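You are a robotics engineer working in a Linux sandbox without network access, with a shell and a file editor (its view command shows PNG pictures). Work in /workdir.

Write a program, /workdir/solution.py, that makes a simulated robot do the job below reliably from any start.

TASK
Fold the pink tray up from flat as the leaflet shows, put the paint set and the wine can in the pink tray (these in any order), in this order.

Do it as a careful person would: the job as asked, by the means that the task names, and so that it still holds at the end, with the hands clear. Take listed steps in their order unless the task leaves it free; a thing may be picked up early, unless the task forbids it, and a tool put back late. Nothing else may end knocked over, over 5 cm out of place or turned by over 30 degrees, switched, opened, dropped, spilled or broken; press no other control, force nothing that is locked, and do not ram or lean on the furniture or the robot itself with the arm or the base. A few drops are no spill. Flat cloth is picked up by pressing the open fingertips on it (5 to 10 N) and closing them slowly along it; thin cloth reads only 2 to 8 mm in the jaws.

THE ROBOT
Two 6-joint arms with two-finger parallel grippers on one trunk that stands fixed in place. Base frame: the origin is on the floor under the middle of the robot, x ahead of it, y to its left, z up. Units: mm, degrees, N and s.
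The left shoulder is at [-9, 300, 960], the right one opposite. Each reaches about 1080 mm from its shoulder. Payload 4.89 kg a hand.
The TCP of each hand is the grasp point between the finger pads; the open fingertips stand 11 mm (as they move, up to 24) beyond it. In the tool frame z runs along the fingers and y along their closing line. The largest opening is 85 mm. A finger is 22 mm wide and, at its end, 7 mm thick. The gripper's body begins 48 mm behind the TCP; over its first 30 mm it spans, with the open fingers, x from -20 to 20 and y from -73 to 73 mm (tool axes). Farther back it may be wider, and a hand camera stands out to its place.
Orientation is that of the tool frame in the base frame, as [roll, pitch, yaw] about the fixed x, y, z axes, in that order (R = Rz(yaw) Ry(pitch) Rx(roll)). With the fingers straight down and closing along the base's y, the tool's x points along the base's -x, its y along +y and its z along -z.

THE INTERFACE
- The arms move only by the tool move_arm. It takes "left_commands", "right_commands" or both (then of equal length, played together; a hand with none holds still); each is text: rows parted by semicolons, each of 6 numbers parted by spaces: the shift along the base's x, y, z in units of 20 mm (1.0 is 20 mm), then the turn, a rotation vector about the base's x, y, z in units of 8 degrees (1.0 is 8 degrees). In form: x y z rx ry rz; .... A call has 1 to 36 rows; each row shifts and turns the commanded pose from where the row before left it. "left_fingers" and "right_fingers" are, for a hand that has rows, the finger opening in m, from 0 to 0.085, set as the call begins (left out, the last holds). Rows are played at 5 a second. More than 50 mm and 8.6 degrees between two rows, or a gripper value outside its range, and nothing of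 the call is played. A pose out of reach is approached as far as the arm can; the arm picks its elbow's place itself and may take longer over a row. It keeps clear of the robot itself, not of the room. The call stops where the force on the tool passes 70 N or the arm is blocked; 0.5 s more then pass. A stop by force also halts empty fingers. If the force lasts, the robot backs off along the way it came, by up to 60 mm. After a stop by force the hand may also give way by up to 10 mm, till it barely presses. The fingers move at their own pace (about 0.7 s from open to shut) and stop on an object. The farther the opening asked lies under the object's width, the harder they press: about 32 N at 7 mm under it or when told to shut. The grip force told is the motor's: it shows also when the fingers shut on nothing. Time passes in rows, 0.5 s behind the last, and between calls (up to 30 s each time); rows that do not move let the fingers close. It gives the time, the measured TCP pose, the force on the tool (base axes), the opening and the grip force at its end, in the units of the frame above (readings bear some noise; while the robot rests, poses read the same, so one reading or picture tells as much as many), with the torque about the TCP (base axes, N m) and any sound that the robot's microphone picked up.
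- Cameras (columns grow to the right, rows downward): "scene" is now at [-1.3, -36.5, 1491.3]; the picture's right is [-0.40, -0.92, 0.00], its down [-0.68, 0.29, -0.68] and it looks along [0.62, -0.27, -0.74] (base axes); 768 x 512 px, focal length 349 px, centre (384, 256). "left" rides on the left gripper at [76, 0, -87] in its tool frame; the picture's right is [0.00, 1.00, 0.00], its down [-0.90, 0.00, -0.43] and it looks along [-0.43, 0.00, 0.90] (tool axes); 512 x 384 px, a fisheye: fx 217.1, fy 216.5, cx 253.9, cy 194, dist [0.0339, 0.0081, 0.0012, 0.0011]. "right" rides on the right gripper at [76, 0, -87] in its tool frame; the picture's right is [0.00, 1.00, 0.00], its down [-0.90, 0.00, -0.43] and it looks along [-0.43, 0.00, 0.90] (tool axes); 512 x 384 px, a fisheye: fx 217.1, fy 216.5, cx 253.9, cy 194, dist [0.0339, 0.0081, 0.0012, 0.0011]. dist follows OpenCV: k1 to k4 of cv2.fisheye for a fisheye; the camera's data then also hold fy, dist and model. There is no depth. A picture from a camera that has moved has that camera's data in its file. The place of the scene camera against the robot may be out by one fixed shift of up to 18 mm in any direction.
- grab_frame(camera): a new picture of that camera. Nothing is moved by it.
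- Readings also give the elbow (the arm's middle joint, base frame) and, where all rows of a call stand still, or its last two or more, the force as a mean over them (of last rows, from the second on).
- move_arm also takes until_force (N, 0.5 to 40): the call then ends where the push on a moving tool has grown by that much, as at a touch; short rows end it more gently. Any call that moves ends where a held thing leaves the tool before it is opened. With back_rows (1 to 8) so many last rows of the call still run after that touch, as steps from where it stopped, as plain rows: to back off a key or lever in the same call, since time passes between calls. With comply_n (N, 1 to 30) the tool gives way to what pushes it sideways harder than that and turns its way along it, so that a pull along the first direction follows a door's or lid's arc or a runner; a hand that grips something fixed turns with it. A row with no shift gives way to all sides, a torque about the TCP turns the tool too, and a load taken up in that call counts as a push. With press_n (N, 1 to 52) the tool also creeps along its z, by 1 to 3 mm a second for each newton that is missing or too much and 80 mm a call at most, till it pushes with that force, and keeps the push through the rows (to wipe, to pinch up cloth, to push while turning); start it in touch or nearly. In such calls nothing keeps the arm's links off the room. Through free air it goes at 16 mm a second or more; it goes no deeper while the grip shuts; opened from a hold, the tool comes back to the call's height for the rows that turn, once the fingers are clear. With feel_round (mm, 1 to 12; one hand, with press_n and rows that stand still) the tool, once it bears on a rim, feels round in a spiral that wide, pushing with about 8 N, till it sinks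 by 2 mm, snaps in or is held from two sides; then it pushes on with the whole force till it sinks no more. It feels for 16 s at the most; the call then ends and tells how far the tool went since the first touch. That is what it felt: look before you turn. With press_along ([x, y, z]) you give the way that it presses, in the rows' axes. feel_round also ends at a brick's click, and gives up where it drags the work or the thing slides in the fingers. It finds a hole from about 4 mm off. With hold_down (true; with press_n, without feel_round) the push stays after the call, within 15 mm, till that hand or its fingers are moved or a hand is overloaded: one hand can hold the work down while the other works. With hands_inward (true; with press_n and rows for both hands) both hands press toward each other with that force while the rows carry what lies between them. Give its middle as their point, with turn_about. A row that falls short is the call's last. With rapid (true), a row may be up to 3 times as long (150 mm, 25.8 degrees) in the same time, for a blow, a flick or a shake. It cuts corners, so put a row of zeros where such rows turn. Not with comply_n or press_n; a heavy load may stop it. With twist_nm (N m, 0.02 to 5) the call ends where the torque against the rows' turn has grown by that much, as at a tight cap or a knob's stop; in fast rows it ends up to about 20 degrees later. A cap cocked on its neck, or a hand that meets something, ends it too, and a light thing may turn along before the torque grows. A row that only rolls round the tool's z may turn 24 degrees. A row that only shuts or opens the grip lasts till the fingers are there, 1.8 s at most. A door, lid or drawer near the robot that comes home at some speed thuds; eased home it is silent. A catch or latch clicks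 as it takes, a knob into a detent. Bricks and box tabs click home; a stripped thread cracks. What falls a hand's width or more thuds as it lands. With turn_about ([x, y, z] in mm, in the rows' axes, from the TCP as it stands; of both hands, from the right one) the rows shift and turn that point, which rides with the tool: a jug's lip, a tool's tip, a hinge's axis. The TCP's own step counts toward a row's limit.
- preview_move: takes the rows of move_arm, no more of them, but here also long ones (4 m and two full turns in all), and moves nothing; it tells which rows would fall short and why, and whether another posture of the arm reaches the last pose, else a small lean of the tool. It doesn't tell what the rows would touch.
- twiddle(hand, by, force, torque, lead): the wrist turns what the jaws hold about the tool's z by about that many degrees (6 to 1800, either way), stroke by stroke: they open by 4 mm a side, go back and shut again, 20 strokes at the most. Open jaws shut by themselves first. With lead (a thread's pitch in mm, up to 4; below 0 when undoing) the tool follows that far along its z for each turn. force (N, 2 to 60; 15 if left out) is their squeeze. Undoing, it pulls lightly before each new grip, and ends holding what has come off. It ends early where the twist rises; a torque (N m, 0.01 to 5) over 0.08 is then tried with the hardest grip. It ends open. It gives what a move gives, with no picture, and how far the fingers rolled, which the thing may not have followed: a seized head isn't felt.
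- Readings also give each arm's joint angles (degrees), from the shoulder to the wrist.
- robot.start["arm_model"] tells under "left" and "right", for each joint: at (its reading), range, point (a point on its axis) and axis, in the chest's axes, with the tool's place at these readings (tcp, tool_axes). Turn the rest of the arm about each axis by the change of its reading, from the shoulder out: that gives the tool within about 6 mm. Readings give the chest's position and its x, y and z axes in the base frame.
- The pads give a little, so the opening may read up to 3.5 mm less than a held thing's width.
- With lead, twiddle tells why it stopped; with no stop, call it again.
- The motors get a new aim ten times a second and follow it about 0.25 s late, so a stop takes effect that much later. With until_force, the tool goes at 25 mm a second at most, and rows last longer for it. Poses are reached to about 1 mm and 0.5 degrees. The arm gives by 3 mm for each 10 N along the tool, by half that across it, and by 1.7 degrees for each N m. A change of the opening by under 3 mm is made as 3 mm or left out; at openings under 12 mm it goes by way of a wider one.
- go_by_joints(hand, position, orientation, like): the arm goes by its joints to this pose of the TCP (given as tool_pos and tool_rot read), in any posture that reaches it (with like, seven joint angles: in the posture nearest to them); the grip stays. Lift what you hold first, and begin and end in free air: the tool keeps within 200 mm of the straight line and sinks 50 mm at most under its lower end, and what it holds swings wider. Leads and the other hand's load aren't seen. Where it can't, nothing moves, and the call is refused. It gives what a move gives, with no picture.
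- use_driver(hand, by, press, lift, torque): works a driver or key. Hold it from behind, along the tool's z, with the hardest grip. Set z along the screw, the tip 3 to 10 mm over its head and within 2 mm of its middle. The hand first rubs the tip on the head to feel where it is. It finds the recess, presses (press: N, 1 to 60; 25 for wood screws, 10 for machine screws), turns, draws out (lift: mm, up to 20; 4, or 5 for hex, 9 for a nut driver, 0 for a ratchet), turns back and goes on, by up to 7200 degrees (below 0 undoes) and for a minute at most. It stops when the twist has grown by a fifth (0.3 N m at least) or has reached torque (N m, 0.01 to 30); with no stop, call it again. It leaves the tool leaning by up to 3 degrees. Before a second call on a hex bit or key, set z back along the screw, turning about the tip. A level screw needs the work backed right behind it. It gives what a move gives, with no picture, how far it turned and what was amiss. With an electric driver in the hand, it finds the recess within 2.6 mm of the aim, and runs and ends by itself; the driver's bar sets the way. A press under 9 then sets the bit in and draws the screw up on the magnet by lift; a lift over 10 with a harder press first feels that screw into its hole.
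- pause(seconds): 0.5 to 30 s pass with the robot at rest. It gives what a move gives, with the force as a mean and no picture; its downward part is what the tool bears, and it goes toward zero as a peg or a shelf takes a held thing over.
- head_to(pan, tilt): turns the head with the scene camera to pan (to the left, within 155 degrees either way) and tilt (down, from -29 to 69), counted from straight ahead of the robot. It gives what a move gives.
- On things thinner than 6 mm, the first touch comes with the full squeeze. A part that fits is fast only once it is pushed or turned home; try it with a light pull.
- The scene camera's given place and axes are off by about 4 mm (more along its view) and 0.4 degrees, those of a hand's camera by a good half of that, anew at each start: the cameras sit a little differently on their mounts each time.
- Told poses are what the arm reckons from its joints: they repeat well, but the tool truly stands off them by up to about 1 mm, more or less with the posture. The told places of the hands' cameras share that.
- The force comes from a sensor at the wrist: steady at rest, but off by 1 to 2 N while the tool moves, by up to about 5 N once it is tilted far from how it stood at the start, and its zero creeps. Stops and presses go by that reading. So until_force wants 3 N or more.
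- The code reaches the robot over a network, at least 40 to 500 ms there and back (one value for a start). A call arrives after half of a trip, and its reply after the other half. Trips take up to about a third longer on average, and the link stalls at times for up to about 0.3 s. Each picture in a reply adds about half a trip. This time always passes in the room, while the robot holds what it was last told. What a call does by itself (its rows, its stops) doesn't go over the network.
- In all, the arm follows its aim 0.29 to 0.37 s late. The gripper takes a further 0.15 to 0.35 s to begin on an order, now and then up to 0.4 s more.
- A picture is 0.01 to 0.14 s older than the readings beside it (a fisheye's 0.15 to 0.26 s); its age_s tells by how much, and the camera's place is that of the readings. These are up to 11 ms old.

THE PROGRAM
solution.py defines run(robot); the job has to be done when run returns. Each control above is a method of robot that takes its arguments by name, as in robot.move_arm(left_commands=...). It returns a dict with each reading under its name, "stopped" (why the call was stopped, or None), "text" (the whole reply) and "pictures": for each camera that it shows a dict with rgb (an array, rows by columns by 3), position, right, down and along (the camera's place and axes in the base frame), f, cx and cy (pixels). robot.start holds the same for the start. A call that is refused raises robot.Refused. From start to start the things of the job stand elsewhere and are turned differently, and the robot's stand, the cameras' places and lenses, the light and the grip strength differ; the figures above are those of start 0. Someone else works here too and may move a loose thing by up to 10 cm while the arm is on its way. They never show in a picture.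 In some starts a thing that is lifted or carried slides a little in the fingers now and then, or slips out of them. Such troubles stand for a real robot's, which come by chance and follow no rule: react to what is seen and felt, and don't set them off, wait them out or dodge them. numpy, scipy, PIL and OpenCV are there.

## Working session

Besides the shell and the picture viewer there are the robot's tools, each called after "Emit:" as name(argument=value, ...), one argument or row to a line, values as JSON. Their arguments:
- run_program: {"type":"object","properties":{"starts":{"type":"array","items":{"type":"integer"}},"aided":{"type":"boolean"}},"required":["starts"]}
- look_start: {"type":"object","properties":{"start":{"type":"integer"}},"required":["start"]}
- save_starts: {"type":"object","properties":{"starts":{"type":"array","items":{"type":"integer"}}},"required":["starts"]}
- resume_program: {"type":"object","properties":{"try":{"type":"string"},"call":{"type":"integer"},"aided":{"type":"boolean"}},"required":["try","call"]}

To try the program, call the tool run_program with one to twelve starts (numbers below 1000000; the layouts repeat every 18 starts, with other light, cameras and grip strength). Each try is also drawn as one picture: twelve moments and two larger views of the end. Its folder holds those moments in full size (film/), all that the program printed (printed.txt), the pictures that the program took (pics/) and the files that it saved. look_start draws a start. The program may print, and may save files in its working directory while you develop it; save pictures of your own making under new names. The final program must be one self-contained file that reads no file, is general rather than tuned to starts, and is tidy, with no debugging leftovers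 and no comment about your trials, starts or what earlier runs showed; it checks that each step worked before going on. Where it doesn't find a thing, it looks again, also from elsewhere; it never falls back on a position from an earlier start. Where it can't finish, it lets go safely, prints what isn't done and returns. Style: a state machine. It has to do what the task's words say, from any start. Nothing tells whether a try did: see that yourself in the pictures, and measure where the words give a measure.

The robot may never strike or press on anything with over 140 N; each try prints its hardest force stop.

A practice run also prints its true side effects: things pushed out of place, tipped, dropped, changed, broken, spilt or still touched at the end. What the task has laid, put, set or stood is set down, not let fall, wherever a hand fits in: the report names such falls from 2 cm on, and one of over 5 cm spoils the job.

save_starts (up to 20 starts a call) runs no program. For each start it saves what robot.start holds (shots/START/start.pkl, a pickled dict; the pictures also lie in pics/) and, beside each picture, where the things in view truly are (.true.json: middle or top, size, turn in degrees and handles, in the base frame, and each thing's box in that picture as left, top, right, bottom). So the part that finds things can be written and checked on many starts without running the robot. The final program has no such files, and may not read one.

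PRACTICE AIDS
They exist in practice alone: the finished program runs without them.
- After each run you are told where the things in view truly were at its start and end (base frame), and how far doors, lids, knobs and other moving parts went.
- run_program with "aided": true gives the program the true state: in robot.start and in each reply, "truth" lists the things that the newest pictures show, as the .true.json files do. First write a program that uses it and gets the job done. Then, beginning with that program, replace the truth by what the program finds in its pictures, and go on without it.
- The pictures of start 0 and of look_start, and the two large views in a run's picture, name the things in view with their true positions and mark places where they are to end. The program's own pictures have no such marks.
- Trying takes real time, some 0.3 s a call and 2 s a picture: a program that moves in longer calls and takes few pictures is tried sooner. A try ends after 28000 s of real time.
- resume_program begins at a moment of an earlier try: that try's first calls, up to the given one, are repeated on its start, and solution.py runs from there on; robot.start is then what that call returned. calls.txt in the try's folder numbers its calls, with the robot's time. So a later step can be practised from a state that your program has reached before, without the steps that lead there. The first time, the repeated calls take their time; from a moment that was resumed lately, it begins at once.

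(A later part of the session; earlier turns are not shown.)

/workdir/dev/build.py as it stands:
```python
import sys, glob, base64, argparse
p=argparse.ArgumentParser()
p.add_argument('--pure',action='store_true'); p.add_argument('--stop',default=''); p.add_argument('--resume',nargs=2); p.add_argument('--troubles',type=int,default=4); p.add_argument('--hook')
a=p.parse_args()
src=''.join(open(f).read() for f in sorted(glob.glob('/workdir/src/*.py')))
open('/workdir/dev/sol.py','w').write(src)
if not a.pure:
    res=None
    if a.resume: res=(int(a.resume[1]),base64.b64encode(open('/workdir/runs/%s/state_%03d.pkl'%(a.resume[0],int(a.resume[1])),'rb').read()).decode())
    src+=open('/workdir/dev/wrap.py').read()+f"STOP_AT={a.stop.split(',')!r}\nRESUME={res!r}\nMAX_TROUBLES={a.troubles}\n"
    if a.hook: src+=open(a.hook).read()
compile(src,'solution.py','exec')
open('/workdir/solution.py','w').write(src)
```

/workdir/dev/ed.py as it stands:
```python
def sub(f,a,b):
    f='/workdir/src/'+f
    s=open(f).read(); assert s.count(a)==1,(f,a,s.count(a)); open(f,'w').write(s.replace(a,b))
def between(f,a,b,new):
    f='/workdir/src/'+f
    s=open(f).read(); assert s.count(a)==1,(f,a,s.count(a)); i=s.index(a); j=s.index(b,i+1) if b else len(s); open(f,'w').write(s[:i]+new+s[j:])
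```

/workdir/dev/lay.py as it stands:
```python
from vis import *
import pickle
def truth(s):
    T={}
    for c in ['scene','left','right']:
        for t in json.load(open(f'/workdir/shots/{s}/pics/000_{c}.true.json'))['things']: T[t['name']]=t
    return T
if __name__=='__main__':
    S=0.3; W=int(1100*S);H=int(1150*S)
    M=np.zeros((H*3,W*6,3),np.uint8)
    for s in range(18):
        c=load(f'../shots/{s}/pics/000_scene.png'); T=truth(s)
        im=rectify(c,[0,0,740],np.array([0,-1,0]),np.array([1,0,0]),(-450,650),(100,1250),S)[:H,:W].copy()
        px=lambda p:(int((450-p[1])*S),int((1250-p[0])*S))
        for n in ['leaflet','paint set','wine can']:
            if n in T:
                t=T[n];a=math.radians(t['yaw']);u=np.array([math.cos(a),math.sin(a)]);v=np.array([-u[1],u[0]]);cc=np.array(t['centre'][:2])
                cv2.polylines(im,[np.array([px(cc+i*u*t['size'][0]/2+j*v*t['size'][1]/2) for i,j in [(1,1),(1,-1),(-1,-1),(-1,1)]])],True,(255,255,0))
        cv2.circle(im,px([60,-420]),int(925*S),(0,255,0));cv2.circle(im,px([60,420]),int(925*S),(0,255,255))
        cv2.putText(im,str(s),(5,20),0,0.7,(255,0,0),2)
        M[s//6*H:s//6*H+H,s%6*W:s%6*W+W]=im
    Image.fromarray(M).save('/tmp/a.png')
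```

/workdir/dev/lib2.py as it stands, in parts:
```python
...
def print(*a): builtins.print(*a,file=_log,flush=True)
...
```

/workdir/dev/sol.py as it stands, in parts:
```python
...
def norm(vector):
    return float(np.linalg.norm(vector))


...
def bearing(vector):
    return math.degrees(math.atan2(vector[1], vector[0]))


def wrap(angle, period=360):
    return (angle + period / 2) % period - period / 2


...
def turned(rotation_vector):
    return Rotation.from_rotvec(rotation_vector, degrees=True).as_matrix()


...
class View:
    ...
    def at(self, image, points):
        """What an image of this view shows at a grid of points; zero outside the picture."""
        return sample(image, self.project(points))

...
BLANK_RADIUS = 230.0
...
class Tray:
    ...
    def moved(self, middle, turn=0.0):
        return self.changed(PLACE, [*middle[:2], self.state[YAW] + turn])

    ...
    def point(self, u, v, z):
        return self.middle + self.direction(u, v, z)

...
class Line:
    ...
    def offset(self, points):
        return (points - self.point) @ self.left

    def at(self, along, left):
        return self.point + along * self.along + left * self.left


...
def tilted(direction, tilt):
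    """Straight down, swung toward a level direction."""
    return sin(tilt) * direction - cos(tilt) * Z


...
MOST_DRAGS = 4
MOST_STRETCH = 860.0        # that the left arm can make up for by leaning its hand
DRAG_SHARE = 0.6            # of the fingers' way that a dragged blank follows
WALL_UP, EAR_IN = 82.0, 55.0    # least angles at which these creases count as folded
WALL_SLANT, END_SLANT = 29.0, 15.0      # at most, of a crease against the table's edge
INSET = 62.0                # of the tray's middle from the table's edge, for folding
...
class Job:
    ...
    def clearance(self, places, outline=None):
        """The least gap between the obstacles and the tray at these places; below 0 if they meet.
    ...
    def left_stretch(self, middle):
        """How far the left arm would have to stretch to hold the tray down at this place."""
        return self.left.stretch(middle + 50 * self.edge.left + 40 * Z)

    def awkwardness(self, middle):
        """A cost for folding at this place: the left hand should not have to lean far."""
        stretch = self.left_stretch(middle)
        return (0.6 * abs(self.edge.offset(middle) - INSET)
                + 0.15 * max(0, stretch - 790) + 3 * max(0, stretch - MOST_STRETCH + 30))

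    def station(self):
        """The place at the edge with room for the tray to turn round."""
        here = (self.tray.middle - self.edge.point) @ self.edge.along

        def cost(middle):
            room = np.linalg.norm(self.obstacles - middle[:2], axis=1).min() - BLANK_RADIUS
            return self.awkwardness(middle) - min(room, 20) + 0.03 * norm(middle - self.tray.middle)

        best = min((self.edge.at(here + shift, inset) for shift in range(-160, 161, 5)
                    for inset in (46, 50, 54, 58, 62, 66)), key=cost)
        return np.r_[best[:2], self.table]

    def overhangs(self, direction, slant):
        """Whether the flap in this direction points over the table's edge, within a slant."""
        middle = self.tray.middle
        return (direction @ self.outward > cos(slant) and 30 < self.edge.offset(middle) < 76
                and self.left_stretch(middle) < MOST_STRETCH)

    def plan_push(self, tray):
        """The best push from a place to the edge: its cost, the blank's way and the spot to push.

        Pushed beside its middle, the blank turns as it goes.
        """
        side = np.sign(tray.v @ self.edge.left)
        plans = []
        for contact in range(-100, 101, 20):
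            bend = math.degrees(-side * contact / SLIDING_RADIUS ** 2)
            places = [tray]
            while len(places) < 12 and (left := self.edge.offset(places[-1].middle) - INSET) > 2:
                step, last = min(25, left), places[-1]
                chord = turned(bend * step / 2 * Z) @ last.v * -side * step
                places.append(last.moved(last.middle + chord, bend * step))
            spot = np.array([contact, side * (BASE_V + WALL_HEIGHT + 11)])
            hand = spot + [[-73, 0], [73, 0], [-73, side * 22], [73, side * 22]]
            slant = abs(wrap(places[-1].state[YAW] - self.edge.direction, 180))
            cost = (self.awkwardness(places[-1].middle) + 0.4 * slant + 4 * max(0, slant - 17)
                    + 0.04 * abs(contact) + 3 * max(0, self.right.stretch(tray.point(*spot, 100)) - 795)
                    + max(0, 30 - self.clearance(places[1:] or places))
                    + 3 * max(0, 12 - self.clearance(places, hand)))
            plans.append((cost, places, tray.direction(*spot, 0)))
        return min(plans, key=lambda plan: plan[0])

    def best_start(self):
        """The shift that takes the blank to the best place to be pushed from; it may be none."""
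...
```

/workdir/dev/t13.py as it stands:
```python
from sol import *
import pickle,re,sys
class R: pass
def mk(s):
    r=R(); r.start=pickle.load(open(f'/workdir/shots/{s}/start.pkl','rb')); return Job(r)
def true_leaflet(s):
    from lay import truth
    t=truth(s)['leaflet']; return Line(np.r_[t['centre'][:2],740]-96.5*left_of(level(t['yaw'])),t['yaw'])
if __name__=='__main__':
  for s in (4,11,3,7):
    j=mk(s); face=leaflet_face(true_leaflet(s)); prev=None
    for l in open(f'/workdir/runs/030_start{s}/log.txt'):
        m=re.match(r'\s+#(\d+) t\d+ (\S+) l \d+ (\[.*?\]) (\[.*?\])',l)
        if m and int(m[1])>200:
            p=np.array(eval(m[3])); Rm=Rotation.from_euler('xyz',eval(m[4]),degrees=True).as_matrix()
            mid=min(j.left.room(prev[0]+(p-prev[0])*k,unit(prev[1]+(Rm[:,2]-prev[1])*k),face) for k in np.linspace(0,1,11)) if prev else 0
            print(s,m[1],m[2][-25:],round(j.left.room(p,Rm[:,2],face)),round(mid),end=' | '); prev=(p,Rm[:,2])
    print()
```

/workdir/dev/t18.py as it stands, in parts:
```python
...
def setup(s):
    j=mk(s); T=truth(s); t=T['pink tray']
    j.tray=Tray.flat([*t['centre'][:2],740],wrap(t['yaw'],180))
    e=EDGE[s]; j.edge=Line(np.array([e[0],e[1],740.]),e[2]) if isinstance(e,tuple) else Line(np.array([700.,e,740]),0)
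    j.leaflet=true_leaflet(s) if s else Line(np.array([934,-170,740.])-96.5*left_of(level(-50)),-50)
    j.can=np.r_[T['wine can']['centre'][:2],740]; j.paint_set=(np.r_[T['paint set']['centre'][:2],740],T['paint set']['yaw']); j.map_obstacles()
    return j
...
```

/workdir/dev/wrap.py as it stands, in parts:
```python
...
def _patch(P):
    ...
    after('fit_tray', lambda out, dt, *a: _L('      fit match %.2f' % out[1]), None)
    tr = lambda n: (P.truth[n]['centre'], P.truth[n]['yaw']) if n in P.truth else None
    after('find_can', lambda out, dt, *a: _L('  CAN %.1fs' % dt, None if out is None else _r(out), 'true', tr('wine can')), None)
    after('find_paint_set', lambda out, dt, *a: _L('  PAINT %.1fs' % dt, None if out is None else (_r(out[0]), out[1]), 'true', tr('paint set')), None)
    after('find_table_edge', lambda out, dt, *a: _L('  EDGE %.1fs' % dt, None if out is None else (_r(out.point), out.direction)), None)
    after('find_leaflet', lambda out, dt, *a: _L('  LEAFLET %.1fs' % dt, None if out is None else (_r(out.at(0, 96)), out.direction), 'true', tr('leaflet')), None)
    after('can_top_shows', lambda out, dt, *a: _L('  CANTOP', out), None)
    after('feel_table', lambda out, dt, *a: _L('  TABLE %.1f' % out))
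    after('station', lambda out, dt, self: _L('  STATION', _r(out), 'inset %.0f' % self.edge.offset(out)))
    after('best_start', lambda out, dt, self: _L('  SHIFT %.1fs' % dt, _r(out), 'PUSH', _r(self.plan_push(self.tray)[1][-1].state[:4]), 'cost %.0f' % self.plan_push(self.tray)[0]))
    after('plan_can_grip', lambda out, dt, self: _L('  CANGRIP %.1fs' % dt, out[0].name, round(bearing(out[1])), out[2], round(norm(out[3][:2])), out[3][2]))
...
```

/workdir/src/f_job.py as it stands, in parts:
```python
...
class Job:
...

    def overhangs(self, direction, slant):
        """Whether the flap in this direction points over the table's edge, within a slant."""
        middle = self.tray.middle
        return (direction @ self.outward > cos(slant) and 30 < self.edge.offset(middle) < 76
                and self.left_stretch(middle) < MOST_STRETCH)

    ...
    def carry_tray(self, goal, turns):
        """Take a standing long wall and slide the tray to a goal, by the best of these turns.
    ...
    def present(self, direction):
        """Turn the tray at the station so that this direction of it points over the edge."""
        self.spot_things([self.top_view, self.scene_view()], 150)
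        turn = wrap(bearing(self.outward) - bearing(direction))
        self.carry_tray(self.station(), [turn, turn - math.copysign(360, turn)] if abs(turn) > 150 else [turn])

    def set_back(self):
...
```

```bash
cd /workdir/dev; cat ed.py; cat > /tmp/e.py <<'EOF'
from ed import *
sub('f_job', '''MOST_STRETCH = 860.0        # that the left arm can make up for by leaning its hand
''', '''MOST_STRETCH = 860.0        # that the left arm can make up for by leaning its hand
LEAST_STRETCH = 180.0       # below which the right arm would meet the robot's body
''')
between('f_job', '    def awkwardness(self, middle):', '    def station(self):', '''    def right_stretch(self, middle, out):
        """How tightly the right arm would fold to get under a flap that points this way."""
        return min(self.right.stretch(middle + reach * out - 15 * Z, tilted(-out, 45))
                   for reach in (130, 190, 245))

    def awkwardness(self, middle, out):
        """A cost for folding at this place: neither arm should be near an end of its reach."""
        stretch = self.left_stretch(middle)
        return (0.6 * abs(self.edge.offset(middle) - INSET)
                + 0.15 * max(0, stretch - 790) + 3 * max(0, stretch - MOST_STRETCH + 30)
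                + max(0, LEAST_STRETCH + 45 - self.right_stretch(middle, out)))

''')
sub('f_job', '''            return self.awkwardness(middle) - min(room, 20) + 0.03 * norm(middle - self.tray.middle)
''', '''            return (self.awkwardness(middle, self.outward) - min(room, 20)
                    + 0.03 * norm(middle - self.tray.middle))
''')
sub('f_job', '''                and self.left_stretch(middle) < MOST_STRETCH)
''', '''                and self.left_stretch(middle) < MOST_STRETCH
                and self.right_stretch(middle, direction) > LEAST_STRETCH)
''')
sub('f_job', '''            cost = (self.awkwardness(places[-1].middle) + 0.4 * slant + 4 * max(0, slant - 17)
''', '''            cost = (self.awkwardness(places[-1].middle, -side * places[-1].v)
                    + 0.4 * slant + 4 * max(0, slant - 17)
''')
EOF
PYTHONPATH=. python /tmp/e.py; cd ..; python dev/build.py; cd dev; cat > t19.py <<'EOF'
from t18 import *
for s in range(18):
    j=setup(s); t0=time.time(); sh=j.best_start(); dt=time.time()-t0
    c,p,sp=j.plan_push(j.tray.moved(j.tray.middle+sh)); e=p[-1]
    out=e.v*np.sign(e.v@j.outward)
    r=lambda v:np.round(v).astype(int).tolist()
    j.tray=e; st=j.station()
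    print(s,'shift',r(sh[:2]),'cost',round(c),r(e.state[[0,1,3]]),'clr',round(j.clearance(p[1:] or p)),'contact',round(sp@p[0].u),'L',round(j.left_stretch(e.middle)),'R',round(j.right_stretch(e.middle,out)),'| stn',r(st[:2]),'inset',round(j.edge.offset(st)),'L',round(j.left_stretch(st)),'R',round(j.right_stretch(st,j.outward)),'R-10',round(j.right_stretch(st,turned(-10*Z)@j.outward)),'room',round(np.linalg.norm(j.obstacles-st[:2],axis=1).min()-BLANK_RADIUS),'%.1fs'%dt)
EOF
python t19.py
```

```text
def sub(f,a,b):
    f='/workdir/src/'+f
    s=open(f).read(); assert s.count(a)==1,(f,a,s.count(a)); open(f,'w').write(s.replace(a,b))
def between(f,a,b,new):
    f='/workdir/src/'+f
    s=open(f).read(); assert s.count(a)==1,(f,a,s.count(a)); i=s.index(a); j=s.index(b,i+1) if b else len(s); open(f,'w').write(s[:i]+new+s[j:])Traceback (most recent call last):
  File "/tmp/e.py", line 2, in <module>
    sub('f_job', '''MOST_STRETCH = 860.0        # that the left arm can make up for by leaning its hand
    ~~~^^^^^^^^^^^^^^^^^^^^^^^^^^^^^^^^^^^^^^^^^^^^^^^^^^^^^^^^^^^^^^^^^^^^^^^^^^^^^^^^^^^^^^^^^^^^^^^^
    ''', '''MOST_STRETCH = 860.0        # that the left arm can make up for by leaning its hand
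    ^^^^^^^^^^^^^^^^^^^^^^^^^^^^^^^^^^^^^^^^^^^^^^^^^^^^^^^^^^^^^^^^^^^^^^^^^^^^^^^^^^^^^^^^^^^
    LEAST_STRETCH = 180.0       # below which the right arm would meet the robot's body
    ^^^^^^^^^^^^^^^^^^^^^^^^^^^^^^^^^^^^^^^^^^^^^^^^^^^^^^^^^^^^^^^^^^^^^^^^^^^^^^^^^^^
    ''')
    ^^^^
  File "/workdir/dev/ed.py", line 3, in sub
    s=open(f).read(); assert s.count(a)==1,(f,a,s.count(a)); open(f,'w').write(s.replace(a,b))
      ~~~~^^^
FileNotFoundError: [Errno 2] No such file or directory: '/workdir/src/f_job'
Traceback (most recent call last):
  File "/workdir/dev/t19.py", line 8, in <module>
    print(s,'shift',r(sh[:2]),'cost',round(c),r(e.state[[0,1,3]]),'clr',round(j.clearance(p[1:] or p)),'contact',round(sp@p[0].u),'L',round(j.left_stretch(e.middle)),'R',round(j.right_stretch(e.middle,out)),'| stn',r(st[:2]),'inset',round(j.edge.offset(st)),'L',round(j.left_stretch(st)),'R',round(j.right_stretch(st,j.outward)),'R-10',round(j.right_stretch(st,turned(-10*Z)@j.outward)),'room',round(np.linalg.norm(j.obstacles-st[:2],axis=1).min()-BLANK_RADIUS),'%.1fs'%dt)
                                                                                                                                                                                ^^^^^^^^^^^^^^^
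AttributeError: 'Job' object has no attribute 'right_stretch'. Did you mean: 'left_stretch'?
```

```bash
cd /workdir/dev; sed -i "s/'f_job'/'f_job.py'/" /tmp/e.py; PYTHONPATH=. python /tmp/e.py; cd ..; python dev/build.py; cd dev; python t19.py
```

```text
0 shift [-53, -18] cost 13 [544, -383, -38] clr 27 contact -60 L 820 R 243 | stn [551, -391] inset 62 L 830 R 206 R-10 132 room 52 1.9s
1 shift [0, 0] cost 6 [720, -202, -36] clr 118 contact 0 L 802 R 318 | stn [709, -191] inset 62 L 787 R 252 R-10 215 room 99 1.4s
2 shift [50, 25] cost 7 [673, -286, -6] clr 29 contact -80 L 790 R 498 | stn [673, -286] inset 62 L 790 R 531 R-10 475 room 20 1.5s
3 shift [0, 0] cost 2 [705, -85, 2] clr 85 contact 20 L 681 R 546 | stn [705, -85] inset 62 L 681 R 535 R-10 466 room 114 1.6s
4 shift [0, 0] cost 7 [658, -135, -17] clr 44 contact 0 L 674 R 376 | stn [658, -135] inset 62 L 674 R 488 R-10 428 room 35 1.9s
5 shift [0, 0] cost 1 [641, -85, 3] clr 32 contact 0 L 629 R 487 | stn [641, -85] inset 62 L 629 R 471 R-10 402 room 31 1.7s
6 shift [-100, -25] cost 5 [678, -285, 2] clr 33 contact 100 L 793 R 544 | stn [673, -285] inset 62 L 789 R 530 R-10 474 room 39 2.1s
7 shift [0, 0] cost 3 [753, -136, 1] clr 66 contact 60 L 750 R 591 | stn [753, -136] inset 62 L 750 R 584 R-10 523 room 83 1.7s
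8 shift [0, 0] cost 9 [798, -83, 15] clr 34 contact 40 L 758 R 714 | stn [798, -85] inset 62 L 759 R 629 R-10 560 room 46 1.8s
9 shift [0, -50] cost 49 [695, -184, -25] clr 29 contact -100 L 734 R 363 | stn [695, -185] inset 62 L 735 R 529 R-10 474 room 30 2.0s
10 shift [0, 0] cost 6 [696, -184, -14] clr 38 contact 0 L 736 R 448 | stn [696, -185] inset 62 L 736 R 531 R-10 475 room 72 2.8s
11 shift [0, 0] cost 6 [664, -85, 10] clr 32 contact -60 L 647 R 550 | stn [604, -97] inset 50 L 607 R 432 R-10 366 room 19 1.6s
12 shift [0, 0] cost 4 [745, -235, 2] clr 42 contact 20 L 806 R 601 | stn [720, -235] inset 62 L 787 R 563 R-10 507 room 34 1.7s
13 shift [0, -25] cost 9 [631, -185, 15] clr 53 contact 60 L 687 R 549 | stn [631, -185] inset 62 L 688 R 465 R-10 409 room 70 2.0s
14 shift [0, 0] cost 12 [660, -235, 1] clr 19 contact -20 L 744 R 507 | stn [665, -235] inset 62 L 748 R 509 R-10 453 room 22 1.5s
15 shift [0, 0] cost 2 [667, -85, 0] clr 75 contact -60 L 650 R 495 | stn [667, -85] inset 62 L 650 R 497 R-10 428 room 69 1.7s
16 shift [0, 0] cost 3 [714, -235, 0] clr 86 contact 80 L 784 R 560 | stn [714, -235] inset 62 L 784 R 558 R-10 502 room 86 1.9s
17 shift [50, -50] cost 22 [691, -85, -19] clr 33 contact -100 L 669 R 382 | stn [691, -85] inset 62 L 669 R 521 R-10 452 room 25 2.3s
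```

```bash
cd /workdir/dev; cat > /tmp/e.py <<'EOF'
from ed import *
between('f_job.py', '    def station(self):', '    def overhangs(self', '''    def station(self):
        """The place at the edge with room for the tray to turn round, and the way a flap should point."""
        here = (self.tray.middle - self.edge.point) @ self.edge.along

        def cost(middle):
            room = np.linalg.norm(self.obstacles - middle[:2], axis=1).min() - BLANK_RADIUS
            return (self.awkwardness(middle, self.outward) - min(room, 20)
                    + 0.03 * norm(middle - self.tray.middle))

        places = (self.edge.at(here + shift, inset) for shift in range(-160, 161, 5) for inset in range(46, 67, 4))
        middle = np.r_[min(places, key=cost)[:2], self.table]
        ways = (turned(slant * Z) @ self.outward for slant in range(8))
        return middle, min(ways, key=lambda out: self.awkwardness(middle, out))

''')
sub('f_job.py', '''        turn = wrap(bearing(self.outward) - bearing(direction))
        self.carry_tray(self.station(), [turn, turn - math.copysign(360, turn)] if abs(turn) > 150 else [turn])
''', '''        middle, out = self.station()
        turn = wrap(bearing(out) - bearing(direction))
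        self.carry_tray(middle, [turn, turn - math.copysign(360, turn)] if abs(turn) > 150 else [turn])
''')
EOF
PYTHONPATH=. python /tmp/e.py; sed -i "s/_L('  STATION', _r(out), 'inset %.0f' % self.edge.offset(out))/_L('  STATION', _r(out[0]), 'inset %.0f' % self.edge.offset(out[0]), 'out %.0f' % bearing(out[1]))/" wrap.py; sed -i 's/st=j.station()/st,so=j.station(); print(round(bearing(so)),end=" ")/' t19.py; cd ..; python dev/build.py; cd dev; python t19.py | head -3
```

```text
-132 0 shift [-53, -18] cost 13 [544, -383, -38] clr 27 contact -60 L 820 R 243 | stn [551, -391] inset 62 L 830 R 206 R-10 132 room 52 1.9s
-135 1 shift [0, 0] cost 6 [720, -202, -36] clr 118 contact 0 L 802 R 318 | stn [709, -191] inset 62 L 787 R 252 R-10 215 room 99 1.9s
-90 2 shift [50, 25] cost 7 [673, -286, -6] clr 29 contact -80 L 790 R 498 | stn [673, -286] inset 62 L 790 R 531 R-10 475 room 20 1.6s
```

```bash
cd /workdir; python dev/build.py --troubles 8
```

```text
(no output)
```

Emit:
run_program(
  starts=[90,108,126,91,109,99,107,92,96,101,104,98],
  aided=true,
)

```text
start 90: the program ran to its end; ended at 540 s after 234 calls; force stops 0; side effects: none; picture: runs/035_start90/film.png
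truly, at the start (base frame, mm): pink tray middle [683.0, -288.0, 741.0], turned 122.0 degrees; paint set middle [457.0, -98.0, 758.0], turned -148.0 degrees; pink tray inside top [679.0, -291.0, 742.0], turned 122.0 degrees; wine can middle [930.0, -568.0, 787.0], turned 149.0 degrees; pink tray right inner wall middle [579.0, -125.0, 741.0], turned to -0.0 degrees (shut 90.0, open 0.0); pink tray right wall top middle [594.0, -149.0, 741.0], turned to -0.0 degrees (shut 90.0, open 0.0); pink tray right outer wall middle [609.0, -173.0, 741.0], turned to 0.0 degrees (shut 90.0, open 0.0); pink tray right front ear middle [688.0, -119.0, 741.0], turned to -0.0 degrees (shut 90.0, open 0.0); pink tray right back ear middle [527.0, -221.0, 741.0], turned to -0.0 degrees (shut 90.0, open 0.0); pink tray left back ear middle [677.0, -458.0, 741.0], turned to -0.0 degrees (shut 90.0, open 0.0); pink tray front wall middle [765.0, -236.0, 741.0], turned to -0.0 degrees (shut 90.0, open 0.0); pink tray back wall middle [601.0, -340.0, 741.0], turned to -0.0 degrees (shut 90.0, open 0.0); leaflet middle [934.0, -170.0, 873.0], turned -50.0 degrees; pink tray left outer wall middle [756.0, -404.0, 741.0], turned to 0.0 degrees (shut 90.0, open 0.0); pink tray left wall top middle [771.0, -428.0, 741.0], turned to -0.0 degrees (shut 90.0, open 0.0); pink tray left inner wall middle [786.0, -451.0, 741.0], turned to -0.0 degrees (shut 90.0, open 0.0)
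truly, at the end (base frame, mm): pink tray middle [607.0, -333.0, 741.0], turned 49.0 degrees; paint set middle [587.0, -356.0, 760.0], turned 139.0 degrees; pink tray inside top [604.0, -330.0, 742.0], turned 49.0 degrees; wine can middle [638.0, -297.0, 789.0], turned 170.0 degrees; pink tray left wall top middle [536.0, -415.0, 793.0], turned to 88.5 degrees (shut 90.0, open 0.0); pink tray left outer wall middle [535.0, -416.0, 767.0], turned to 89.5 degrees (shut 90.0, open 0.0); pink tray left inner wall middle [538.0, -413.0, 767.0], turned to 90.7 degrees (shut 90.0, open 0.0); pink tray left back ear middle [507.0, -389.0, 765.0], turned to 89.6 degrees (shut 90.0, open 0.0); pink tray left front ear middle [566.0, -441.0, 766.0], turned to 89.6 degrees (shut 90.0, open 0.0); pink tray back wall middle [554.0, -286.0, 767.0], turned to 90.1 degrees (shut 90.0, open 0.0); pink tray front wall middle [661.0, -379.0, 767.0], turned to 89.3 degrees (shut 90.0, open 0.0); pink tray right wall top middle [679.0, -250.0, 793.0], turned to 89.3 degrees (shut 90.0, open 0.0); pink tray right inner wall middle [677.0, -253.0, 767.0], turned to 89.9 degrees (shut 90.0, open 0.0); pink tray right back ear middle [649.0, -225.0, 765.0], turned to 89.6 degrees (shut 90.0, open 0.0); pink tray right outer wall middle [680.0, -249.0, 767.0], turned to 89.5 degrees (shut 90.0, open 0.0); pink tray right front ear middle [709.0, -276.0, 766.0], turned to 89.6 degrees (shut 90.0, open 0.0)
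truly, parts that move: pink tray right inner wall turns from 90 (shut) to 0 (open) degrees: -0 at the start, -0 to 106.9 on the way, 89.9 at the end; pink tray right wall top turns from 90 (shut) to 0 (open) degrees: -0 at the start, -0 to 100.9 on the way, 89.3 at the end; pink tray right outer wall turns from 90 (shut) to 0 (open) degrees: 0 at the start, 0 to 90.5 on the way, 89.5 at the end; pink tray right front ear turns from 90 (shut) to 0 (open) degrees: -0 at the start, -35.8 to 151.2 on the way, 89.6 at the end; pink tray right back ear turns from 90 (shut) to 0 (open) degrees: -0 at the start, -28.1 to 144.4 on the way, 89.6 at the end; pink tray left back ear turns from 90 (shut) to 0 (open) degrees: -0 at the start, -28.1 to 147.1 on the way, 89.6 at the end; pink tray front wall turns from 90 (shut) to 0 (open) degrees: -0 at the start, -0.1 to 151.9 on the way, 89.3 at the end; pink tray back wall turns from 90 (shut) to 0 (open) degrees: -0 at the start, -0 to 150.3 on the way, 90.1 at the end
The tray is folded and loaded.

start 108: the program ran to its end; ended at 529 s after 234 calls; force stops 0; side effects: none; picture: runs/035_start108/film.png
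truly, at the start (base frame, mm): pink tray middle [683.0, -288.0, 741.0], turned 122.0 degrees; paint set middle [457.0, -98.0, 758.0], turned -148.0 degrees; pink tray inside top [679.0, -291.0, 742.0], turned 122.0 degrees; wine can middle [930.0, -568.0, 787.0], turned 149.0 degrees; pink tray right inner wall middle [579.0, -125.0, 741.0], turned to -0.0 degrees (shut 90.0, open 0.0); pink tray right wall top middle [594.0, -149.0, 741.0], turned to -0.0 degrees (shut 90.0, open 0.0); pink tray right front ear middle [688.0, -119.0, 741.0], turned to -0.0 degrees (shut 90.0, open 0.0); pink tray right outer wall middle [609.0, -173.0, 741.0], turned to 0.0 degrees (shut 90.0, open 0.0); pink tray right back ear middle [527.0, -221.0, 741.0], turned to -0.0 degrees (shut 90.0, open 0.0); pink tray back wall middle [601.0, -340.0, 741.0], turned to -0.0 degrees (shut 90.0, open 0.0); pink tray left back ear middle [677.0, -458.0, 741.0], turned to -0.0 degrees (shut 90.0, open 0.0); pink tray front wall middle [765.0, -236.0, 741.0], turned to -0.0 degrees (shut 90.0, open 0.0); pink tray left outer wall middle [756.0, -404.0, 741.0], turned to 0.0 degrees (shut 90.0, open 0.0)
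truly, at the end (base frame, mm): pink tray middle [605.0, -334.0, 741.0], turned 48.0 degrees; paint set middle [585.0, -358.0, 760.0], turned 138.0 degrees; pink tray inside top [602.0, -331.0, 742.0], turned 48.0 degrees; wine can middle [636.0, -301.0, 789.0], turned 170.0 degrees; pink tray left wall top middle [532.0, -414.0, 793.0], turned to 88.6 degrees (shut 90.0, open 0.0); pink tray left outer wall middle [530.0, -416.0, 767.0], turned to 89.5 degrees (shut 90.0, open 0.0); pink tray left inner wall middle [534.0, -412.0, 767.0], turned to 90.6 degrees (shut 90.0, open 0.0); pink tray left back ear middle [503.0, -388.0, 766.0], turned to 89.6 degrees (shut 90.0, open 0.0); pink tray left front ear middle [561.0, -441.0, 766.0], turned to 89.6 degrees (shut 90.0, open 0.0); pink tray back wall middle [552.0, -286.0, 767.0], turned to 89.8 degrees (shut 90.0, open 0.0); pink tray front wall middle [658.0, -381.0, 767.0], turned to 89.2 degrees (shut 90.0, open 0.0); pink tray right wall top middle [678.0, -253.0, 793.0], turned to 88.6 degrees (shut 90.0, open 0.0); pink tray right inner wall middle [676.0, -255.0, 767.0], turned to 90.6 degrees (shut 90.0, open 0.0); pink tray right back ear middle [648.0, -227.0, 766.0], turned to 89.6 degrees (shut 90.0, open 0.0); pink tray right outer wall middle [679.0, -251.0, 767.0], turned to 89.5 degrees (shut 90.0, open 0.0); pink tray right front ear middle [707.0, -280.0, 766.0], turned to 89.6 degrees (shut 90.0, open 0.0)
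truly, parts that move: pink tray right inner wall turns from 90 (shut) to 0 (open) degrees: -0 at the start, -0 to 107.1 on the way, 90.6 at the end; pink tray right wall top turns from 90 (shut) to 0 (open) degrees: -0 at the start, -0 to 101.9 on the way, 88.6 at the end; pink tray right front ear turns from 90 (shut) to 0 (open) degrees: -0 at the start, -34.3 to 151.7 on the way, 89.6 at the end; pink tray right outer wall turns from 90 (shut) to 0 (open) degrees: 0 at the start, -0.4 to 90.7 on the way, 89.5 at the end; pink tray right back ear turns from 90 (shut) to 0 (open) degrees: -0 at the start, -27.7 to 142.9 on the way, 89.6 at the end; pink tray back wall turns from 90 (shut) to 0 (open) degrees: -0 at the start, -0 to 150 on the way, 89.8 at the end; pink tray left back ear turns from 90 (shut) to 0 (open) degrees: -0 at the start, -27.7 to 148.9 on the way, 89.6 at the end; pink tray front wall turns from 90 (shut) to 0 (open) degrees: -0 at the start, -0.1 to 151.6 on the way, 89.2 at the end
The tray is folded and loaded.

start 126: the program ran to its end; ended at 596 s after 234 calls; force stops 0; side effects: none; picture: runs/035_start126/film.png
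truly, at the start (base frame, mm): pink tray middle [683.0, -288.0, 741.0], turned 122.0 degrees; paint set middle [457.0, -98.0, 758.0], turned -148.0 degrees; pink tray inside top [679.0, -291.0, 742.0], turned 122.0 degrees; wine can middle [930.0, -568.0, 787.0], turned 149.0 degrees; pink tray right inner wall middle [579.0, -125.0, 741.0], turned to -0.0 degrees (shut 90.0, open 0.0); pink tray right wall top middle [594.0, -149.0, 741.0], turned to -0.0 degrees (shut 90.0, open 0.0); pink tray right outer wall middle [609.0, -173.0, 741.0], turned to 0.0 degrees (shut 90.0, open 0.0); pink tray right front ear middle [688.0, -119.0, 741.0], turned to -0.0 degrees (shut 90.0, open 0.0); pink tray back wall middle [601.0, -340.0, 741.0], turned to -0.0 degrees (shut 90.0, open 0.0); pink tray right back ear middle [527.0, -221.0, 741.0], turned to -0.0 degrees (shut 90.0, open 0.0); pink tray left back ear middle [677.0, -458.0, 741.0], turned to -0.0 degrees (shut 90.0, open 0.0); pink tray front wall middle [765.0, -236.0, 741.0], turned to -0.0 degrees (shut 90.0, open 0.0); pink tray left outer wall middle [756.0, -404.0, 741.0], turned to 0.0 degrees (shut 90.0, open 0.0); pink tray left wall top middle [771.0, -428.0, 741.0], turned to -0.0 degrees (shut 90.0, open 0.0); pink tray left inner wall middle [786.0, -451.0, 741.0], turned to -0.0 degrees (shut 90.0, open 0.0); leaflet middle [934.0, -170.0, 873.0], turned -50.0 degrees
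truly, at the end (base frame, mm): pink tray middle [608.0, -336.0, 741.0], turned 48.0 degrees; paint set middle [588.0, -359.0, 760.0], turned 138.0 degrees; pink tray inside top [605.0, -333.0, 742.0], turned 48.0 degrees; wine can middle [639.0, -303.0, 789.0], turned 170.0 degrees; pink tray left wall top middle [536.0, -417.0, 793.0], turned to 88.5 degrees (shut 90.0, open 0.0); pink tray left outer wall middle [534.0, -419.0, 767.0], turned to 89.5 degrees (shut 90.0, open 0.0); pink tray left inner wall middle [538.0, -415.0, 767.0], turned to 90.7 degrees (shut 90.0, open 0.0); pink tray left back ear middle [507.0, -391.0, 766.0], turned to 89.6 degrees (shut 90.0, open 0.0); pink tray left front ear middle [566.0, -443.0, 766.0], turned to 89.6 degrees (shut 90.0, open 0.0); pink tray back wall middle [555.0, -289.0, 767.0], turned to 89.8 degrees (shut 90.0, open 0.0); pink tray front wall middle [662.0, -383.0, 767.0], turned to 89.3 degrees (shut 90.0, open 0.0); pink tray right wall top middle [681.0, -255.0, 793.0], turned to 88.5 degrees (shut 90.0, open 0.0); pink tray right inner wall middle [679.0, -257.0, 767.0], turned to 90.7 degrees (shut 90.0, open 0.0); pink tray right back ear middle [651.0, -229.0, 766.0], turned to 89.6 degrees (shut 90.0, open 0.0); pink tray right outer wall middle [682.0, -253.0, 767.0], turned to 89.5 degrees (shut 90.0, open 0.0); pink tray right front ear middle [710.0, -281.0, 766.0], turned to 89.6 degrees (shut 90.0, open 0.0)
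truly, parts that move: pink tray right inner wall turns from 90 (shut) to 0 (open) degrees: -0 at the start, -0 to 107 on the way, 90.7 at the end; pink tray right wall top turns from 90 (shut) to 0 (open) degrees: -0 at the start, -0 to 104 on the way, 88.5 at the end; pink tray right outer wall turns from 90 (shut) to 0 (open) degrees: 0 at the start, -0.4 to 90.5 on the way, 89.5 at the end; pink tray right front ear turns from 90 (shut) to 0 (open) degrees: -0 at the start, -35.5 to 151.6 on the way, 89.6 at the end; pink tray back wall turns from 90 (shut) to 0 (open) degrees: -0 at the start, -0 to 150.8 on the way, 89.8 at the end; pink tray right back ear turns from 90 (shut) to 0 (open) degrees: -0 at the start, -30.7 to 146.1 on the way, 89.6 at the end; pink tray left back ear turns from 90 (shut) to 0 (open) degrees: -0 at the start, -30.7 to 146.9 on the way, 89.6 at the end; pink tray front wall turns from 90 (shut) to 0 (open) degrees: -0 at the start, -0.1 to 151.8 on the way, 89.3 at the end
The tray is folded and loaded.

start 91: the program ran to its end; ended at 592 s after 231 calls; force stops 0; side effects: none; picture: runs/035_start91/film.png
truly, at the start (base frame, mm): pink tray middle [777.0, -122.0, 741.0], turned 144.0 degrees; paint set middle [634.0, 263.0, 758.0], turned -80.0 degrees; pink tray inside top [775.0, -126.0, 742.0], turned 144.0 degrees; wine can middle [1057.0, -382.0, 787.0], turned 116.0 degrees; pink tray right front ear middle [721.0, 38.0, 741.0], turned to -0.0 degrees (shut 90.0, open 0.0); leaflet middle [955.0, 161.0, 873.0], turned -27.0 degrees; pink tray back wall middle [719.0, -200.0, 741.0], turned to -0.0 degrees (shut 90.0, open 0.0); pink tray right back ear middle [608.0, -116.0, 741.0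], turned to -0.0 degrees (shut 90.0, open 0.0); pink tray right inner wall middle [621.0, -8.0, 741.0], turned to -0.0 degrees (shut 90.0, open 0.0); pink tray right wall top middle [644.0, -24.0, 741.0], turned to -0.0 degrees (shut 90.0, open 0.0); pink tray right outer wall middle [667.0, -41.0, 741.0], turned to 0.0 degrees (shut 90.0, open 0.0); pink tray left back ear middle [833.0, -282.0, 741.0], turned to -0.0 degrees (shut 90.0, open 0.0); pink tray front wall middle [835.0, -44.0, 741.0], turned to -0.0 degrees (shut 90.0, open 0.0)
truly, at the end (base frame, mm): pink tray middle [763.0, -143.0, 741.0], turned -135.0 degrees; paint set middle [744.0, -166.0, 760.0], turned -45.0 degrees; pink tray inside top [766.0, -146.0, 742.0], turned -135.0 degrees; wine can middle [795.0, -112.0, 789.0], turned 136.0 degrees; pink tray right wall top middle [687.0, -220.0, 793.0], turned to 88.6 degrees (shut 90.0, open 0.0); pink tray right outer wall middle [685.0, -222.0, 767.0], turned to 89.5 degrees (shut 90.0, open 0.0); pink tray back wall middle [814.0, -194.0, 767.0], turned to 89.3 degrees (shut 90.0, open 0.0); pink tray front wall middle [713.0, -93.0, 767.0], turned to 90.0 degrees (shut 90.0, open 0.0); pink tray left wall top middle [840.0, -66.0, 793.0], turned to 88.5 degrees (shut 90.0, open 0.0); pink tray left inner wall middle [838.0, -68.0, 767.0], turned to 90.7 degrees (shut 90.0, open 0.0); pink tray left outer wall middle [842.0, -65.0, 767.0], turned to 89.5 degrees (shut 90.0, open 0.0); pink tray left back ear middle [868.0, -94.0, 766.0], turned to 89.6 degrees (shut 90.0, open 0.0); pink tray left front ear middle [812.0, -39.0, 765.0], turned to 89.6 degrees (shut 90.0, open 0.0)
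truly, parts that move: pink tray right front ear turns from 90 (shut) to 0 (open) degrees: -0 at the start, -27.7 to 150.2 on the way, 89.6 at the end; pink tray back wall turns from 90 (shut) to 0 (open) degrees: -0 at the start, -0 to 150.7 on the way, 89.3 at the end; pink tray right back ear turns from 90 (shut) to 0 (open) degrees: -0 at the start, -30.1 to 146.2 on the way, 89.6 at the end; pink tray right inner wall turns from 90 (shut) to 0 (open) degrees: -0 at the start, -0 to 105.7 on the way, 90.6 at the end; pink tray right wall top turns from 90 (shut) to 0 (open) degrees: -0 at the start, -0 to 104.1 on the way, 88.6 at the end; pink tray right outer wall turns from 90 (shut) to 0 (open) degrees: 0 at the start, -1.8 to 90.5 on the way, 89.5 at the end; pink tray left back ear turns from 90 (shut) to 0 (open) degrees: -0 at the start, -30.1 to 149.8 on the way, 89.6 at the end; pink tray front wall turns from 90 (shut) to 0 (open) degrees: -0 at the start, -0.1 to 150.1 on the way, 90 at the end
The tray is folded and loaded.

start 109: the program ran to its end; ended at 599 s after 231 calls; force stops 0; side effects: none; picture: runs/035_start109/film.png
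truly, at the start (base frame, mm): pink tray middle [777.0, -123.0, 741.0], turned 144.0 degrees; paint set middle [634.0, 263.0, 758.0], turned -80.0 degrees; pink tray inside top [775.0, -126.0, 742.0], turned 144.0 degrees; wine can middle [1057.0, -383.0, 787.0], turned 116.0 degrees; pink tray right front ear middle [721.0, 37.0, 741.0], turned to -0.0 degrees (shut 90.0, open 0.0); pink tray right inner wall middle [621.0, -8.0, 741.0], turned to -0.0 degrees (shut 90.0, open 0.0); pink tray right wall top middle [644.0, -25.0, 741.0], turned to -0.0 degrees (shut 90.0, open 0.0); leaflet middle [955.0, 161.0, 873.0], turned -27.0 degrees; pink tray right outer wall middle [667.0, -41.0, 741.0], turned to 0.0 degrees (shut 90.0, open 0.0); pink tray front wall middle [835.0, -44.0, 741.0], turned to -0.0 degrees (shut 90.0, open 0.0); pink tray right back ear middle [608.0, -116.0, 741.0], turned to -0.0 degrees (shut 90.0, open 0.0)
truly, at the end (base frame, mm): pink tray middle [764.0, -144.0, 741.0], turned -135.0 degrees; paint set middle [744.0, -168.0, 760.0], turned -45.0 degrees; pink tray inside top [766.0, -146.0, 742.0], turned -135.0 degrees; wine can middle [798.0, -116.0, 789.0], turned 136.0 degrees; pink tray right wall top middle [687.0, -221.0, 793.0], turned to 88.7 degrees (shut 90.0, open 0.0); pink tray right outer wall middle [686.0, -223.0, 767.0], turned to 89.5 degrees (shut 90.0, open 0.0); pink tray front wall middle [713.0, -94.0, 767.0], turned to 89.7 degrees (shut 90.0, open 0.0); pink tray back wall middle [814.0, -194.0, 767.0], turned to 89.3 degrees (shut 90.0, open 0.0); pink tray left wall top middle [840.0, -66.0, 793.0], turned to 89.0 degrees (shut 90.0, open 0.0); pink tray left inner wall middle [838.0, -68.0, 767.0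], turned to 90.2 degrees (shut 90.0, open 0.0); pink tray left outer wall middle [842.0, -65.0, 767.0], turned to 89.5 degrees (shut 90.0, open 0.0); pink tray left front ear middle [812.0, -39.0, 766.0], turned to 89.6 degrees (shut 90.0, open 0.0); pink tray left back ear middle [868.0, -94.0, 766.0], turned to 89.6 degrees (shut 90.0, open 0.0)
truly, parts that move: pink tray right front ear turns from 90 (shut) to 0 (open) degrees: -0 at the start, -33 to 148.2 on the way, 89.6 at the end; pink tray right inner wall turns from 90 (shut) to 0 (open) degrees: -0 at the start, -0 to 105.2 on the way, 90.5 at the end; pink tray right wall top turns from 90 (shut) to 0 (open) degrees: -0 at the start, -0 to 104.1 on the way, 88.7 at the end; pink tray right outer wall turns from 90 (shut) to 0 (open) degrees: 0 at the start, -1.2 to 90.5 on the way, 89.5 at the end; pink tray front wall turns from 90 (shut) to 0 (open) degrees: -0 at the start, -0 to 151.3 on the way, 89.7 at the end; pink tray right back ear turns from 90 (shut) to 0 (open) degrees: -0 at the start, -27.7 to 142.4 on the way, 89.6 at the end; pink tray back wall turns from 90 (shut) to 0 (open) degrees: -0 at the start, -0 to 149.8 on the way, 89.3 at the end; pink tray left outer wall turns from 90 (shut) to 0 (open) degrees: 0 at the start, 0 to 90.5 on the way, 89.5 at the end
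The tray is folded and loaded.

start 99: the program ran to its end; ended at 537 s after 234 calls; force stops 0; side effects: none; picture: runs/035_start99/film.png
truly, at the start (base frame, mm): pink tray middle [726.0, -87.0, 741.0], turned 138.0 degrees; paint set middle [420.0, -127.0, 758.0], turned 87.0 degrees; pink tray inside top [723.0, -90.0, 742.0], turned 138.0 degrees; wine can middle [921.0, 97.0, 787.0], turned -111.0 degrees; leaflet middle [596.0, 242.0, 873.0], turned -15.0 degrees; pink tray left back ear middle [767.0, -252.0, 741.0], turned to -0.0 degrees (shut 90.0, open 0.0); pink tray right front ear middle [684.0, 77.0, 741.0], turned to -0.0 degrees (shut 90.0, open 0.0); pink tray back wall middle [662.0, -160.0, 741.0], turned to -0.0 degrees (shut 90.0, open 0.0); pink tray left outer wall middle [828.0, -178.0, 741.0], turned to 0.0 degrees (shut 90.0, open 0.0); pink tray right inner wall middle [581.0, 41.0, 741.0], turned to -0.0 degrees (shut 90.0, open 0.0); pink tray left wall top middle [850.0, -197.0, 741.0], turned to -0.0 degrees (shut 90.0, open 0.0); pink tray right wall top middle [602.0, 22.0, 741.0], turned to -0.0 degrees (shut 90.0, open 0.0); pink tray right outer wall middle [623.0, 4.0, 741.0], turned to 0.0 degrees (shut 90.0, open 0.0); pink tray left inner wall middle [871.0, -215.0, 741.0], turned to -0.0 degrees (shut 90.0, open 0.0); pink tray front wall middle [790.0, -14.0, 741.0], turned to -0.0 degrees (shut 90.0, open 0.0); pink tray right back ear middle [558.0, -66.0, 741.0], turned to -0.0 degrees (shut 90.0, open 0.0)
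truly, at the end (base frame, mm): pink tray middle [722.0, -111.0, 741.0], turned 90.0 degrees; paint set middle [724.0, -144.0, 760.0], turned 0.0 degrees; pink tray inside top [718.0, -111.0, 742.0], turned 90.0 degrees; wine can middle [722.0, -67.0, 789.0], turned -114.0 degrees; pink tray left wall top middle [722.0, -220.0, 793.0], turned to 88.4 degrees (shut 90.0, open 0.0); pink tray left outer wall middle [722.0, -222.0, 767.0], turned to 89.5 degrees (shut 90.0, open 0.0); pink tray left inner wall middle [722.0, -217.0, 767.0], turned to 90.8 degrees (shut 90.0, open 0.0); pink tray left front ear middle [761.0, -220.0, 766.0], turned to 89.6 degrees (shut 90.0, open 0.0); pink tray back wall middle [651.0, -111.0, 767.0], turned to 89.9 degrees (shut 90.0, open 0.0); pink tray front wall middle [793.0, -111.0, 767.0], turned to 89.3 degrees (shut 90.0, open 0.0); leaflet middle [596.0, 242.0, 873.0], turned -15.0 degrees; pink tray right wall top middle [722.0, -3.0, 793.0], turned to 89.1 degrees (shut 90.0, open 0.0); pink tray right inner wall middle [722.0, -5.0, 767.0], turned to 90.1 degrees (shut 90.0, open 0.0); pink tray right outer wall middle [722.0, 0.0, 767.0], turned to 89.5 degrees (shut 90.0, open 0.0); pink tray right front ear middle [761.0, -3.0, 766.0], turned to 89.6 degrees (shut 90.0, open 0.0); pink tray right back ear middle [682.0, -3.0, 765.0], turned to 89.6 degrees (shut 90.0, open 0.0)
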